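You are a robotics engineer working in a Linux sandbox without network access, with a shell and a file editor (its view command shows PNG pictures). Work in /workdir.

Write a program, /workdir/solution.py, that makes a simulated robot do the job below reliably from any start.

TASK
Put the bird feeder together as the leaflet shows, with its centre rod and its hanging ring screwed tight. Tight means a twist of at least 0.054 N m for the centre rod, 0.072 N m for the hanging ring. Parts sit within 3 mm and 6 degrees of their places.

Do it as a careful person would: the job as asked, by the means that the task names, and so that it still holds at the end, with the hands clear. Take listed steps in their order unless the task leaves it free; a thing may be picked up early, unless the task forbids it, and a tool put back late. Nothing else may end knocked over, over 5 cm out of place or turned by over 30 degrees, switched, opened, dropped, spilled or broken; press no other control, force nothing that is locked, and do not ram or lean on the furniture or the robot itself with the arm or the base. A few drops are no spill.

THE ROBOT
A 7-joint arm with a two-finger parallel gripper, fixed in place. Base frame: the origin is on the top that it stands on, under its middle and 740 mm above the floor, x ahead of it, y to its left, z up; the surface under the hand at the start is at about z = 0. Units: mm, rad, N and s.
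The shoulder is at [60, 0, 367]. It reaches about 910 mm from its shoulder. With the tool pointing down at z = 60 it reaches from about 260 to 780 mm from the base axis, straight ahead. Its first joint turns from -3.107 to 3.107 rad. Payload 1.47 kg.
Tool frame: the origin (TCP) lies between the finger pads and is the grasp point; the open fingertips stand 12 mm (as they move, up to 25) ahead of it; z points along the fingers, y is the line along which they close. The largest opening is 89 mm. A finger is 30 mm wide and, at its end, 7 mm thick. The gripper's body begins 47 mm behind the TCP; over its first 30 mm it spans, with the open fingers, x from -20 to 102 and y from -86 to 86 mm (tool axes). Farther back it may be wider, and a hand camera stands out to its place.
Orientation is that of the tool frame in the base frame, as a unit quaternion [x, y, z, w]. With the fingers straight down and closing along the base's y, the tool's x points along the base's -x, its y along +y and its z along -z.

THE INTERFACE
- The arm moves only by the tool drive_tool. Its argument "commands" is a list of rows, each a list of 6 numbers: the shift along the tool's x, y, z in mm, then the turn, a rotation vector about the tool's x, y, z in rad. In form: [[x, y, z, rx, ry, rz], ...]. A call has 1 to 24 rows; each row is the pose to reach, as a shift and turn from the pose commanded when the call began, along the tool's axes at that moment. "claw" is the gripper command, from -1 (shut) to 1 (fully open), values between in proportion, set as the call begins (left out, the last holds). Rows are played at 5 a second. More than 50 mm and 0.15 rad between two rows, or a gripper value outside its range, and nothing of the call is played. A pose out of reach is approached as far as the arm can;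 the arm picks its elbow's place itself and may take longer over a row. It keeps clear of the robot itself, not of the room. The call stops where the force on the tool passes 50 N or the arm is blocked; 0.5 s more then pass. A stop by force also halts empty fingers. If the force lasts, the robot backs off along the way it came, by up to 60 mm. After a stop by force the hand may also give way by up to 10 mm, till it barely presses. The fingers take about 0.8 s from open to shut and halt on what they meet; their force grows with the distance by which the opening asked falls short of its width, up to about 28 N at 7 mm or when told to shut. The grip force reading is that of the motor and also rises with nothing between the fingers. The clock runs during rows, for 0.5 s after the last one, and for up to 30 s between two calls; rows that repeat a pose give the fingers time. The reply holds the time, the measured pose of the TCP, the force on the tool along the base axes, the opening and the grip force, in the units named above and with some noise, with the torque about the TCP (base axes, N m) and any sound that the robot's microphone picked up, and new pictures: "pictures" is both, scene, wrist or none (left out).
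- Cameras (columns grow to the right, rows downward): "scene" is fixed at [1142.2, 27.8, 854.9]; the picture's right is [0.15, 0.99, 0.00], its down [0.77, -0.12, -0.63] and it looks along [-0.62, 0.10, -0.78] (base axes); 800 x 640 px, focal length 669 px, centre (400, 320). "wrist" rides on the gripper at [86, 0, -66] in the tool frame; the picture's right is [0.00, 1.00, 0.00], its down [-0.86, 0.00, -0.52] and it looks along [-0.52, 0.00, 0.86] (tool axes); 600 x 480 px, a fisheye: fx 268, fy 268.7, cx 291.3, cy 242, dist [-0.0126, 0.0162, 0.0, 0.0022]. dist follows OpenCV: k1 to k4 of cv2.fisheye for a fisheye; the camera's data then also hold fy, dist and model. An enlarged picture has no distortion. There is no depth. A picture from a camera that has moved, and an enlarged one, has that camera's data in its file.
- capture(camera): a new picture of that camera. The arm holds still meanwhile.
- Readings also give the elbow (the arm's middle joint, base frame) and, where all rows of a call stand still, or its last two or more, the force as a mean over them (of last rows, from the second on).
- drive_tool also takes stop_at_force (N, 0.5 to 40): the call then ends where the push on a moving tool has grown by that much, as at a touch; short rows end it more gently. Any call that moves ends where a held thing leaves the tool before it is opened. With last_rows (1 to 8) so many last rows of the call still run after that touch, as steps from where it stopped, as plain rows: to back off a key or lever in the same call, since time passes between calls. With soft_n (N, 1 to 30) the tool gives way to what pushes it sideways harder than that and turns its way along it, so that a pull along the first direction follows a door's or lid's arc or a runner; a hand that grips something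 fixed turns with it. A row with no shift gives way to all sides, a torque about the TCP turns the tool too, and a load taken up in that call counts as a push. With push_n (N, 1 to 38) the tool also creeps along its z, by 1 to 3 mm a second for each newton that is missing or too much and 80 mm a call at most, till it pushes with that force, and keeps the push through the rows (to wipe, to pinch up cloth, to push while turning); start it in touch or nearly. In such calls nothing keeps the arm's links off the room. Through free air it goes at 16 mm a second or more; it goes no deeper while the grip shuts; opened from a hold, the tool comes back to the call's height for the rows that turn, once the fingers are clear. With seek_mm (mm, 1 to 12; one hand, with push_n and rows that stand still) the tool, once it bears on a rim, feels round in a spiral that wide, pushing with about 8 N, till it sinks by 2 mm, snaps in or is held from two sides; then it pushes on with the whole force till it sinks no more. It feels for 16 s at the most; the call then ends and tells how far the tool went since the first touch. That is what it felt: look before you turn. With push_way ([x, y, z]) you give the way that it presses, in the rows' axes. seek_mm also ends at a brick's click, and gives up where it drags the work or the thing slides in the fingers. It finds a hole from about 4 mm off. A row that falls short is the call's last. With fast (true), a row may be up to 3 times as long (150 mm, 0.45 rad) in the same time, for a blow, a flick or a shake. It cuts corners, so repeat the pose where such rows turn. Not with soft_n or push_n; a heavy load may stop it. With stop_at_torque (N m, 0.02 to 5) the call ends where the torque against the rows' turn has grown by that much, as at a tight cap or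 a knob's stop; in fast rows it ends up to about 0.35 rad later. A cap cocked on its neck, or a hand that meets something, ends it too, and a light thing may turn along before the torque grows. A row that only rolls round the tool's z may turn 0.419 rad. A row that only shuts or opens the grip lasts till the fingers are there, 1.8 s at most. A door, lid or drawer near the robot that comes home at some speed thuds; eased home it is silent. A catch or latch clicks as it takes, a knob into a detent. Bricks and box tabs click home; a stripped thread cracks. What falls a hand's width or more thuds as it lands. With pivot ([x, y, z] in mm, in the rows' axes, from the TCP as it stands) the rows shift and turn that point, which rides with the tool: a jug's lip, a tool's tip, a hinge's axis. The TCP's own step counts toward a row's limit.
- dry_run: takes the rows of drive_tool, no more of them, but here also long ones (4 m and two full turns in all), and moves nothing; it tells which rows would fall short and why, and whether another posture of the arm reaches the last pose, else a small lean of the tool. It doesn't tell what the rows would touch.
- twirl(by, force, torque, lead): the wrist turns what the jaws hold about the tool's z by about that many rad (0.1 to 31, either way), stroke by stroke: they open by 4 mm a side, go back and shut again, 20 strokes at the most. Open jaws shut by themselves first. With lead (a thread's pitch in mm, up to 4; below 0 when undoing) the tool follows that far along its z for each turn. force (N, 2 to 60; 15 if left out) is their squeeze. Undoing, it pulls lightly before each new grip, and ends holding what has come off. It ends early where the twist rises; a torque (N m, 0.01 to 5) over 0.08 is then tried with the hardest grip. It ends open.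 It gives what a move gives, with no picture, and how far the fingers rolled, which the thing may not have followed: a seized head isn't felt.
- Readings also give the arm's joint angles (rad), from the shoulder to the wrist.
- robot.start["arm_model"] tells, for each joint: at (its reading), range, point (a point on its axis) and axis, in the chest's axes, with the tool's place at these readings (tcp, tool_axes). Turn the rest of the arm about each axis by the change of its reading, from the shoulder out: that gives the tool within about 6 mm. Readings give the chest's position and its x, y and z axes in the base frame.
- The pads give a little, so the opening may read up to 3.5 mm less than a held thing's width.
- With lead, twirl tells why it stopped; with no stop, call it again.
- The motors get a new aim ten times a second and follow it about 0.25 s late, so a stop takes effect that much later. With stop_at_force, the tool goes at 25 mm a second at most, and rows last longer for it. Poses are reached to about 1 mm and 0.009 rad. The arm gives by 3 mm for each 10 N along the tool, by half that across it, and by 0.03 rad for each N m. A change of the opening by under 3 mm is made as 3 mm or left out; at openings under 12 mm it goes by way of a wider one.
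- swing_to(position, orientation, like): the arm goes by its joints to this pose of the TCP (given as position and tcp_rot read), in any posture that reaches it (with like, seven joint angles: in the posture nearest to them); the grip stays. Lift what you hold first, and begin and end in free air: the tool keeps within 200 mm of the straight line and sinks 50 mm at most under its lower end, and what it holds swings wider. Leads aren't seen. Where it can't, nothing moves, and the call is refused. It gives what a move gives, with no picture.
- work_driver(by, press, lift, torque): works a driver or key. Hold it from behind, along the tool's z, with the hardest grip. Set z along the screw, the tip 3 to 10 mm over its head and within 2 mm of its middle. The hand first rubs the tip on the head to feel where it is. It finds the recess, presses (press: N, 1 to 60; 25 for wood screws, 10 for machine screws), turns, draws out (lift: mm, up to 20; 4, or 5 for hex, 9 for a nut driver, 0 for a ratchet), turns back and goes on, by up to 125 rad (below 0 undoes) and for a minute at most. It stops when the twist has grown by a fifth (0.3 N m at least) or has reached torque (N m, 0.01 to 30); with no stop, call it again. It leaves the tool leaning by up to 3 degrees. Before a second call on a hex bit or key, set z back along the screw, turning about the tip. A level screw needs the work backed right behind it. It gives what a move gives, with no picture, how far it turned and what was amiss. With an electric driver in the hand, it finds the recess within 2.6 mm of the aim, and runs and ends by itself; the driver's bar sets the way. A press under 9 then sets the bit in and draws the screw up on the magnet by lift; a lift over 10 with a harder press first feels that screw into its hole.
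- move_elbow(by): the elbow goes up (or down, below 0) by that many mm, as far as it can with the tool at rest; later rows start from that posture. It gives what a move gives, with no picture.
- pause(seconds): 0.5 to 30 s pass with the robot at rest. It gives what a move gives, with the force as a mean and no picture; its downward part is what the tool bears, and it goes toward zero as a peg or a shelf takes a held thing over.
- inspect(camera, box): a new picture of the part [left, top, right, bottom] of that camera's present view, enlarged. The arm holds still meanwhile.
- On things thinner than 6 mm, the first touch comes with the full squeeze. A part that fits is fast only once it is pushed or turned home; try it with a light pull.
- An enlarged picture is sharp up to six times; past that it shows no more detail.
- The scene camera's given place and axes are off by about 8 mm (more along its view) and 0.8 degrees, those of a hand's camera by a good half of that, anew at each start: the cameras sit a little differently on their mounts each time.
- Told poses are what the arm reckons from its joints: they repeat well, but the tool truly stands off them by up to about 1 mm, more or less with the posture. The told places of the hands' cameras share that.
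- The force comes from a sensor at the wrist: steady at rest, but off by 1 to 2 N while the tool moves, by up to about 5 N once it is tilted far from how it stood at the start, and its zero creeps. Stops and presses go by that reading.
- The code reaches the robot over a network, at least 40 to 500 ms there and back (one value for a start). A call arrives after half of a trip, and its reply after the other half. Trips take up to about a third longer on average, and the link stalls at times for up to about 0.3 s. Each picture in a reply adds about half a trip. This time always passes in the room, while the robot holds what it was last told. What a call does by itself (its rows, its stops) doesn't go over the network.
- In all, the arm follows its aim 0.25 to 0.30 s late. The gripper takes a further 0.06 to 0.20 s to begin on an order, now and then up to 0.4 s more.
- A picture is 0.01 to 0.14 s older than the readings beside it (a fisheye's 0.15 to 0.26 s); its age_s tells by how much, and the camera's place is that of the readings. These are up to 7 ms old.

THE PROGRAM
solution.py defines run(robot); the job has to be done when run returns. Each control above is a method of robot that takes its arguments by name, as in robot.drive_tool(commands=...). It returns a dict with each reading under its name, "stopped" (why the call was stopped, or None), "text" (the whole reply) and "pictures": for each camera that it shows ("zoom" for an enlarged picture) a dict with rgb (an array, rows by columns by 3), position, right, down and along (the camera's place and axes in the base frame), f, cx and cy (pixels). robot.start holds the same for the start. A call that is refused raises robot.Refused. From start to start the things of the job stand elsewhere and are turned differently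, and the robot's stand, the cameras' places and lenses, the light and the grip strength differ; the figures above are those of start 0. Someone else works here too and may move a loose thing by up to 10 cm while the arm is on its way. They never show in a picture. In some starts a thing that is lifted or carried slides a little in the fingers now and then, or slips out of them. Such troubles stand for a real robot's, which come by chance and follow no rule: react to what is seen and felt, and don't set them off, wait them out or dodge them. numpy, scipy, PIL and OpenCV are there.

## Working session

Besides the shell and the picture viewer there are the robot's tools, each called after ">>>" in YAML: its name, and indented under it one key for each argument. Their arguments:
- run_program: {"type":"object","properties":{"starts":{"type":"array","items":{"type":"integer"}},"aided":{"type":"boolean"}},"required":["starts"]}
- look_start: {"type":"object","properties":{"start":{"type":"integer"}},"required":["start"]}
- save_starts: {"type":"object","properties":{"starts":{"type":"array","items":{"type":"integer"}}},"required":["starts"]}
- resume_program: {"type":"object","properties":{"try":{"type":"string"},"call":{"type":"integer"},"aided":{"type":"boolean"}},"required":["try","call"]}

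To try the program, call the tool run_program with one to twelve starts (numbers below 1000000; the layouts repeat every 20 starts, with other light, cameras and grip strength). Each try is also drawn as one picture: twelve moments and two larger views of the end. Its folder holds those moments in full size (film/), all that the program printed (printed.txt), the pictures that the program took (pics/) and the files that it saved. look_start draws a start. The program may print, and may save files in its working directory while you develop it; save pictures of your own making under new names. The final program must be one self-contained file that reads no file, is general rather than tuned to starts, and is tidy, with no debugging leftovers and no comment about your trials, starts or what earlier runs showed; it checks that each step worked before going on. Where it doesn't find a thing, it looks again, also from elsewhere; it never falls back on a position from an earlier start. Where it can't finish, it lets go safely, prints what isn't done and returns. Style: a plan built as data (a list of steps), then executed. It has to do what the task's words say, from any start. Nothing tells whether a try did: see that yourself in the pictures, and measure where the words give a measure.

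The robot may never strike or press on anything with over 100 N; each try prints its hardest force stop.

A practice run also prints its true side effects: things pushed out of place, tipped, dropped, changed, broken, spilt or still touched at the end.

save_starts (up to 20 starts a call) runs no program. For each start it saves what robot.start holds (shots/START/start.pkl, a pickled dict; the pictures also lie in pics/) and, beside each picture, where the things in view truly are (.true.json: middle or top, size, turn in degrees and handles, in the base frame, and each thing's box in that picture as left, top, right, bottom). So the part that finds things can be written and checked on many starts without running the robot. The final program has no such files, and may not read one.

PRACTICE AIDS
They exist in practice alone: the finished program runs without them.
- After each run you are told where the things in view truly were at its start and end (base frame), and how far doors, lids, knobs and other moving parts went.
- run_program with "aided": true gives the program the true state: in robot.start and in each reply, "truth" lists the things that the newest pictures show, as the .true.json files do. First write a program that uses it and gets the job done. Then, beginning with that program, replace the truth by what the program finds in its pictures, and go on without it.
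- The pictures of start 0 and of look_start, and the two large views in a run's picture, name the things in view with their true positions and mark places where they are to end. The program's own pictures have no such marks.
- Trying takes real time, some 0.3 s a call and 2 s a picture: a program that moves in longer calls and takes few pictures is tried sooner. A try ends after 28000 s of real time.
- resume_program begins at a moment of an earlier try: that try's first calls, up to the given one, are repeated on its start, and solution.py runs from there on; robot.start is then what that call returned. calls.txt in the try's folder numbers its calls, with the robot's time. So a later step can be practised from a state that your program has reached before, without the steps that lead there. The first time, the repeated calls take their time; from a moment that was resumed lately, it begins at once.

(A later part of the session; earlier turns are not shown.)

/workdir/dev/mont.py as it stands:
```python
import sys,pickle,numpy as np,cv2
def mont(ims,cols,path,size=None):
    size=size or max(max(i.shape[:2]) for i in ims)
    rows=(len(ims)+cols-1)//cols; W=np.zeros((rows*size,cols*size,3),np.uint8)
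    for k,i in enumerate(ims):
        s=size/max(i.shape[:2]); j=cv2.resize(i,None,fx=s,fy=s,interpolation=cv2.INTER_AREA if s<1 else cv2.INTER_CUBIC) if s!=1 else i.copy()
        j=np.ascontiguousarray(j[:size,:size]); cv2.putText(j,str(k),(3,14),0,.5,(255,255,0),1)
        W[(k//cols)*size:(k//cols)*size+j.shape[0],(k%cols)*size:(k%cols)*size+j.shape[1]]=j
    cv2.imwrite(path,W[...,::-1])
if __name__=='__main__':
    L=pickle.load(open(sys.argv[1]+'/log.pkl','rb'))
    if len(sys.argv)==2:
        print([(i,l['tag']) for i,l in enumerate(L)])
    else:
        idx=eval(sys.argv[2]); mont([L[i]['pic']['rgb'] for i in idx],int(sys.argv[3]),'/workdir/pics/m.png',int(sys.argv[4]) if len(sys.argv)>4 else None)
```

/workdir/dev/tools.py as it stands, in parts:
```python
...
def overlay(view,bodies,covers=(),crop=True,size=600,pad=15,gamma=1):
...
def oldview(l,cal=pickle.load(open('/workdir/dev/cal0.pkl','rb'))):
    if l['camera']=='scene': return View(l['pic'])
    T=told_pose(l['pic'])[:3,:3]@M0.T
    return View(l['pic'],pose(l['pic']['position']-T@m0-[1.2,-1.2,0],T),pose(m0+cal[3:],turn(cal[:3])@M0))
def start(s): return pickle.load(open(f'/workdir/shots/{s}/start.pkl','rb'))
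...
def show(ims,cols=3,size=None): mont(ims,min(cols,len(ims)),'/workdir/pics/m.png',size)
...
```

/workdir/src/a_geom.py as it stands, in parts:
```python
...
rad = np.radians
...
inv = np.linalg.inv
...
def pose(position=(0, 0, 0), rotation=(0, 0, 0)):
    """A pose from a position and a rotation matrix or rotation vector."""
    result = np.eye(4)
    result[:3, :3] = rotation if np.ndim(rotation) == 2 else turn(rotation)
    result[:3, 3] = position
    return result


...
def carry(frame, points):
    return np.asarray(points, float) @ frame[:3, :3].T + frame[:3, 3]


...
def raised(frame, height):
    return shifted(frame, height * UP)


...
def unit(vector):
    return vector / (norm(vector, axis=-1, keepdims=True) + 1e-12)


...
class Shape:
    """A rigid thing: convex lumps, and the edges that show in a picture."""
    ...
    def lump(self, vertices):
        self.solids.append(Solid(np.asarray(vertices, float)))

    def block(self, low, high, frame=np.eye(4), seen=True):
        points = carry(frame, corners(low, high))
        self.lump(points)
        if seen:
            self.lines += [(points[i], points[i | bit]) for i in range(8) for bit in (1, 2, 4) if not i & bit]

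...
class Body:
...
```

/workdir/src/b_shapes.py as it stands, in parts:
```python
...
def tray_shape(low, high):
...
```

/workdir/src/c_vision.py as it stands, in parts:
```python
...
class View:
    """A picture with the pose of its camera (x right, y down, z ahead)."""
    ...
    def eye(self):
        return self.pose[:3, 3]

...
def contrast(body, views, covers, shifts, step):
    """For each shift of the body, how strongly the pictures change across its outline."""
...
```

View /workdir/pics/m.png

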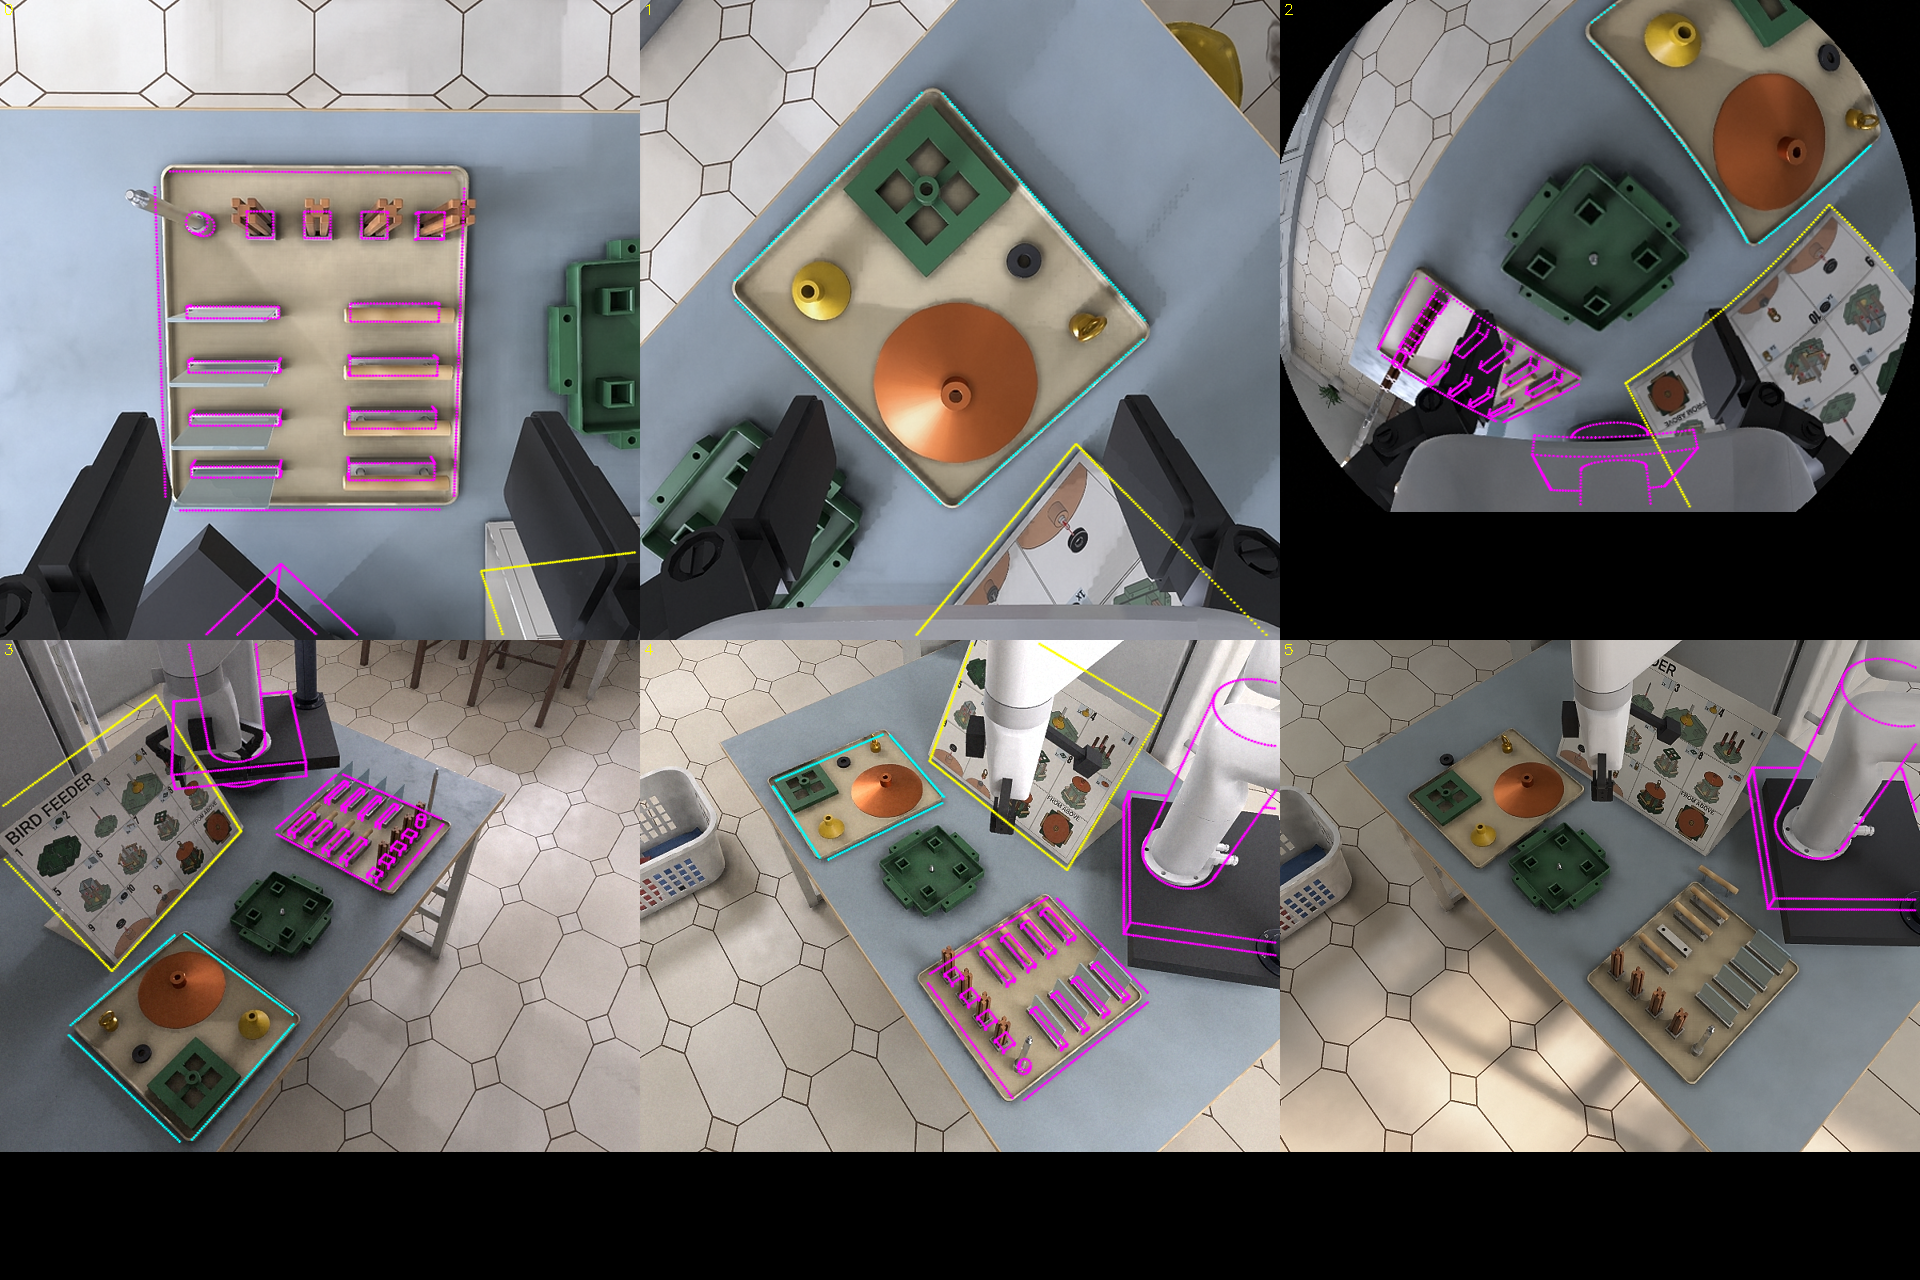

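```bash
cd /workdir/dev
cat > t2.py <<'EOF'
from tools import *
from scipy.optimize import minimize
L4=pickle.load(open('/workdir/runs/004_start0/log.pkl','rb')); L5=pickle.load(open('/workdir/runs/005_start0/log.pkl','rb'))
def ray(v,u): return unit(v.pose[:3,:3]@np.r_[(np.array(u)-v.middle)/v.focal,1])
def tri(obs):
    A=0;b=0
    for v,u in obs: d=ray(v,u); P=np.eye(3)-np.outer(d,d); A=A+P; b=b+P@v.eye
    return np.linalg.solve(A,b)
def at(v,u,z): d=ray(v,u); return v.eye+d*(z-v.eye[2])/d[2]
S={s:View(start(s)['pictures']['scene']) for s in(0,20,4,1,2,3,5,6,8,9,21,22,23,24,25,26,28,29,41,44,45,48)}
w=oldview(L4[10])
print('stand corner',tri([(S[0],(424,136)),(S[20],(611,410)),(w,(197,490))]))
def fitbox(build,x,views,steps):
    for st in steps:
        def sc(x): return sum(contrast(b,[v],[],np.zeros((1,3)),st)[0] for v in views for b in [build(x)])
        for rep in range(2):
            for i in range(len(x)):
                c=[x+np.eye(len(x))[i]*d*st*.5 for d in range(-4,5)]; x=max(c,key=sc)
    return x
def stand(x):
    s=Shape(); s.block((x[0],x[2],x[4]),(x[1],x[3],x[5])); return Body(s,np.eye(4))
x=fitbox(stand,np.array([-150,150,-150,215,65,100.]),[S[k] for k in(0,20,4,1,2,3,5,8,9,22,25,29)],(12,6,3)); print('stand',x)
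rackT=pose((431.45,254.64,0),(0,0,rad(135)))
def rk(x): return Body(tray_shape(x[:2],x[2:4]),raised(rackT,x[4]))
y=fitbox(rk,np.array([-31,-48,227,250,0.]),[oldview(L4[k]) for k in(10,11,12,14,15,16,17,18)],(2,1,.6)); print('rack',y)
def tr(x): return Body(tray_shape(-x[:2],x[:2]),pose(x[2:5],(0,0,rad(133))))
y2=fitbox(tr,np.array([130,148,711.6,-141.8,0.]),[oldview(L5[k]) for k in(14,19,24,29,18,23,28,33)],(2,1,.6)); print('tray',y2)
for n,p in dict(frame=(815.5,-130.25),roof=(640.3,-154.25),cone=(729.5,-30.3),washer=(756,-216.75),ring=(696,-272.75)).items(): print(n,carry(inv(tr(y2).pose),(*p,0))[:2])
def lf(x):
    s=Shape(); foot,top,back=(np.array([[-x[0],y,z],[x[0],y,z]]) for y,z in((0,0),(x[1],x[2]),(x[1]+10,0))); s.lump(np.r_[foot,top,back]); s.lines+=[(foot[0],foot[1]),(foot[0],top[0]),(foot[1],top[1]),(top[0],top[1])]
    return Body(s,rackT@pose((x[3],x[4],0),(0,0,x[5]/210)))
a,b=at(S[0],(146,404),0),at(S[0],(304,234),0); print('foot',carry(inv(rackT),[a,b]), 'top right',carry(inv(rackT),tri([(S[0],(205,89)),(S[20],(648,101))])))
z=fitbox(lf,np.array([208,175,262,-268,297,26.]),[S[0],S[20],oldview(L4[0]),oldview(L5[14]),oldview(L5[13]),oldview(L4[9]),oldview(L5[19]),oldview(L5[11])],(12,6,3,2)); print('leaflet',z)
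show([overlay(v,[stand(x),lf(z),rk(y)][:n],crop=False,size=560) for v,n in((S[0],3),(S[20],3),(w,3),(S[5],1),(S[22],1),(oldview(L4[0]),3))])
EOF
time python3 t2.py
```

```text
stand corner [156.97 231.49 117.67]
stand [-177.   150.  -133.5  225.5   75.5   76. ]
rack [-31.2 -49.7 225.8 246.   -1. ]
tray [ 128.5  148.5  713.1 -142.3   -1. ]
frame [-61.02 -83.11]
roof [40.91 61.39]
cone [ 70.73 -88.38]
washer [-83.71  19.4 ]
ring [-83.74 101.47]
foot [[-459.89  274.26    0.  ]
 [ -47.24  323.97   -0.  ]] top right [-78.53 473.99 267.86]
leaflet [ 208.   138.5  267.  -269.   299.    22. ]
real	0m34.417s
user	0m32.269s
sys	0m1.028s
```

View /workdir/pics/m.png

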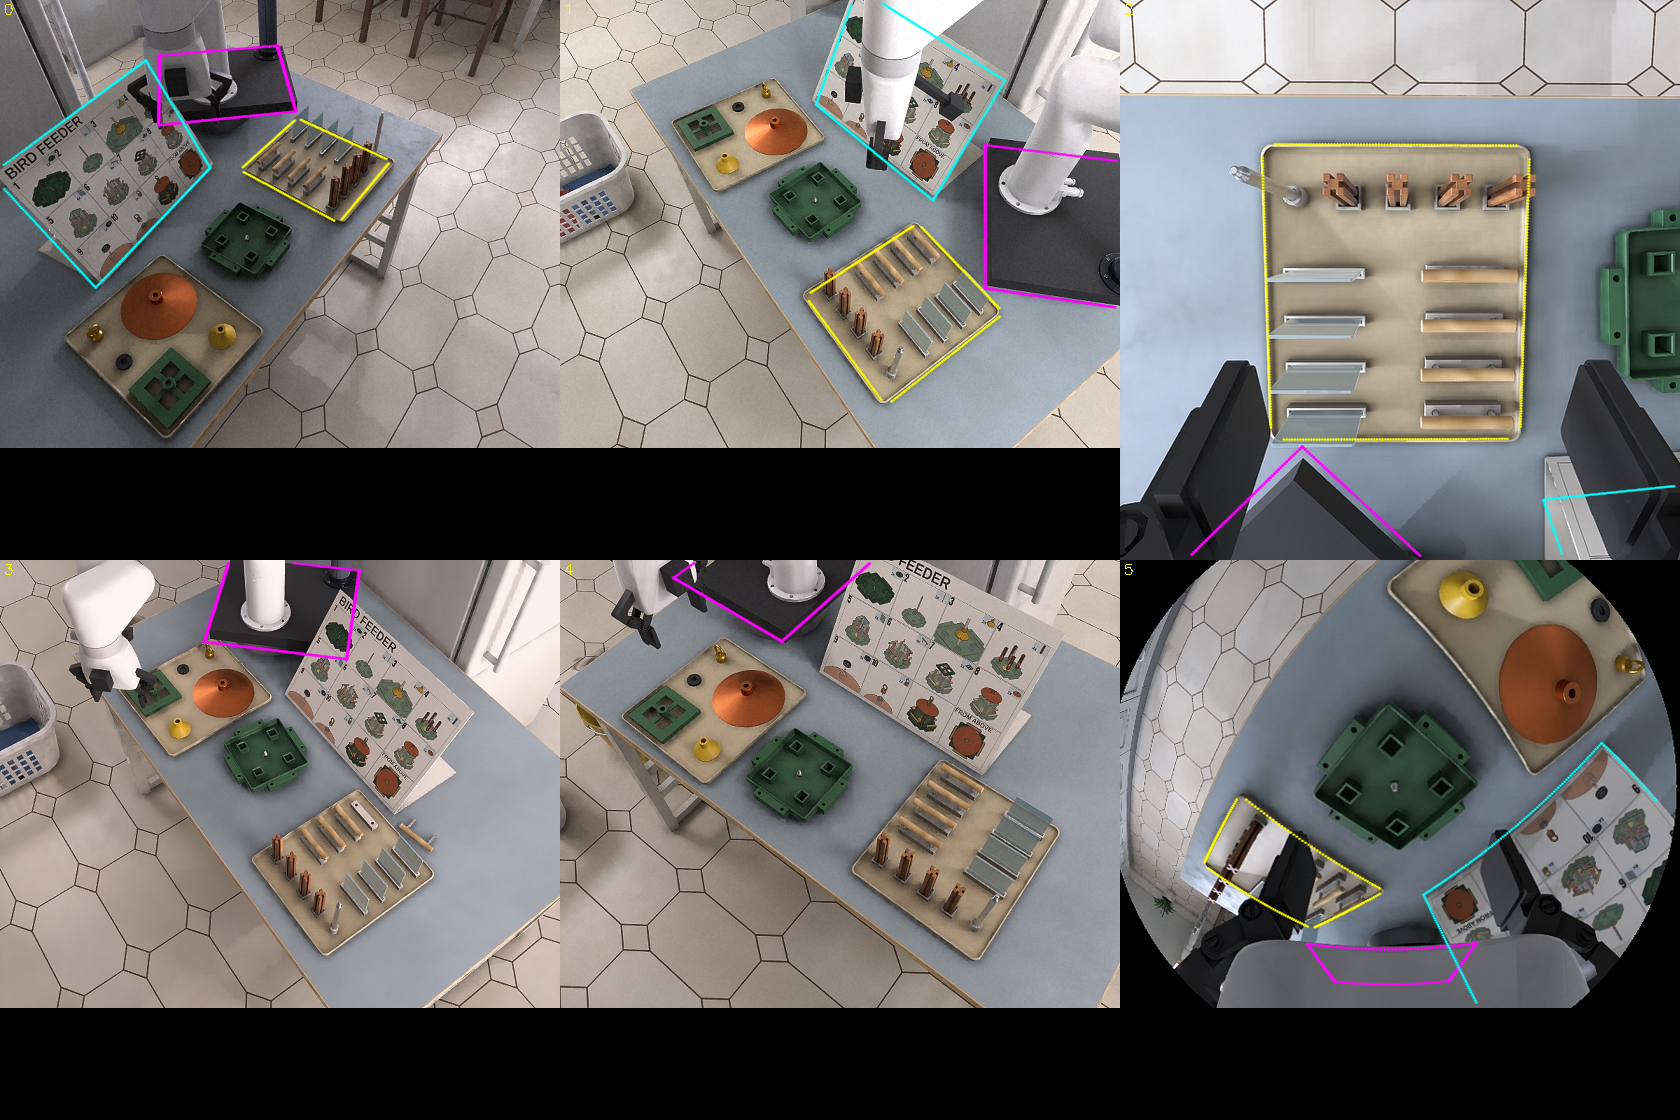

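```bash
cd /workdir; ls -la . src dev runs shots
```

```text
.:
total 48
drwxr-xr-x  8 agent agent 4096 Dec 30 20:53 .
drwxr-xr-x 22 root  root  4096 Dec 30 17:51 ..
drwxr-xr-x  2 agent agent 4096 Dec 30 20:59 dev
drwxr-xr-x  2 agent agent 4096 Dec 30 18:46 pics
drwxr-xr-x  9 agent agent 4096 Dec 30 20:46 runs
drwxr-xr-x 24 agent agent 4096 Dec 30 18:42 shots
-rw-r--r--  1 agent agent 6059 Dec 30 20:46 solution.py
drwxr-xr-x  2 agent agent 4096 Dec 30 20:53 src
drwxr-xr-x  3 agent agent 4096 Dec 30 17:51 start0

dev:
total 88
drwxr-xr-x 2 agent agent 4096 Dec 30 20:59 .
drwxr-xr-x 8 agent agent 4096 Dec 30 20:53 ..
-rw-r--r-- 1 agent agent  196 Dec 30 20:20 cal0.pkl
-rw-r--r-- 1 agent agent 2969 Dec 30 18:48 cal1.py
-rw-r--r-- 1 agent agent 1616 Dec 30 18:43 e1.py
-rw-r--r-- 1 agent agent 1631 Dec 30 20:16 e2.py
-rw-r--r-- 1 agent agent 1063 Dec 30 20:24 e3.py
-rw-r--r-- 1 agent agent  634 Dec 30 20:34 e4.py
-rw-r--r-- 1 agent agent  678 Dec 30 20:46 e5.py
-rw-r--r-- 1 agent agent 5381 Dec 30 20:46 lib0.py
-rw-r--r-- 1 agent agent  966 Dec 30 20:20 m1.py
-rw-r--r-- 1 agent agent 1552 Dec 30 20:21 m2.py
-rw-r--r-- 1 agent agent 1826 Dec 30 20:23 m3.py
-rw-r--r-- 1 agent agent  838 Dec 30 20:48 m4.py
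-rw-r--r-- 1 agent agent 1331 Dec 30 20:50 m5.py
-rw-r--r-- 1 agent agent 6192 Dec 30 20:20 meas.py
-rw-r--r-- 1 agent agent  920 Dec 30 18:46 mont.py
-rw-r--r-- 1 agent agent  804 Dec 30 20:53 t1.py
-rw-r--r-- 1 agent agent 2598 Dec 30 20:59 t2.py
-rw-r--r-- 1 agent agent 1632 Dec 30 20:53 tools.py

runs:
total 36
drwxr-xr-x 9 agent agent 4096 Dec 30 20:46 .
drwxr-xr-x 8 agent agent 4096 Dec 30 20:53 ..
drwxr-xr-x 4 agent agent 4096 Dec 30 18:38 002_start0
drwxr-xr-x 4 agent agent 4096 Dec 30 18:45 004_start0
drwxr-xr-x 4 agent agent 4096 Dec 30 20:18 005_start0
drwxr-xr-x 4 agent agent 4096 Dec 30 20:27 006_start0
drwxr-xr-x 4 agent agent 4096 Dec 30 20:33 007_start0
drwxr-xr-x 4 agent agent 4096 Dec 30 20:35 008_start0
drwxr-xr-x 4 agent agent 4096 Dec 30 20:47 009_start0

shots:
total 96
drwxr-xr-x 24 agent agent 4096 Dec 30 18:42 .
drwxr-xr-x  8 agent agent 4096 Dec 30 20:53 ..
drwxr-xr-x  3 agent agent 4096 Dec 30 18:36 0
drwxr-xr-x  3 agent agent 4096 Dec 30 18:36 1
drwxr-xr-x  3 agent agent 4096 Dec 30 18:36 2
drwxr-xr-x  3 agent agent 4096 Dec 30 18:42 20
drwxr-xr-x  3 agent agent 4096 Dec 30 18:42 21
drwxr-xr-x  3 agent agent 4096 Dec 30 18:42 22
drwxr-xr-x  3 agent agent 4096 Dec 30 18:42 23
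drwxr-xr-x  3 agent agent 4096 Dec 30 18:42 24
drwxr-xr-x  3 agent agent 4096 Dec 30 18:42 25
drwxr-xr-x  3 agent agent 4096 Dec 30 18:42 26
drwxr-xr-x  3 agent agent 4096 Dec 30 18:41 28
drwxr-xr-x  3 agent agent 4096 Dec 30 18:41 29
drwxr-xr-x  3 agent agent 4096 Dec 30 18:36 3
drwxr-xr-x  3 agent agent 4096 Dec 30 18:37 4
drwxr-xr-x  3 agent agent 4096 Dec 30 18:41 41
drwxr-xr-x  3 agent agent 4096 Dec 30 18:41 44
drwxr-xr-x  3 agent agent 4096 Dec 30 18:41 45
drwxr-xr-x  3 agent agent 4096 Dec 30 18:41 48
drwxr-xr-x  3 agent agent 4096 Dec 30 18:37 5
drwxr-xr-x  3 agent agent 4096 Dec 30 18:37 6
drwxr-xr-x  3 agent agent 4096 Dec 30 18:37 8
drwxr-xr-x  3 agent agent 4096 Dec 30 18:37 9

src:
total 40
drwxr-xr-x 2 agent agent 4096 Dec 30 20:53 .
drwxr-xr-x 8 agent agent 4096 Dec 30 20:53 ..
-rw-r--r-- 1 agent agent 9243 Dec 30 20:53 a_geom.py
-rw-r--r-- 1 agent agent 7115 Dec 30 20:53 b_shapes.py
-rw-r--r-- 1 agent agent 9617 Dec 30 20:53 c_vision.py
```

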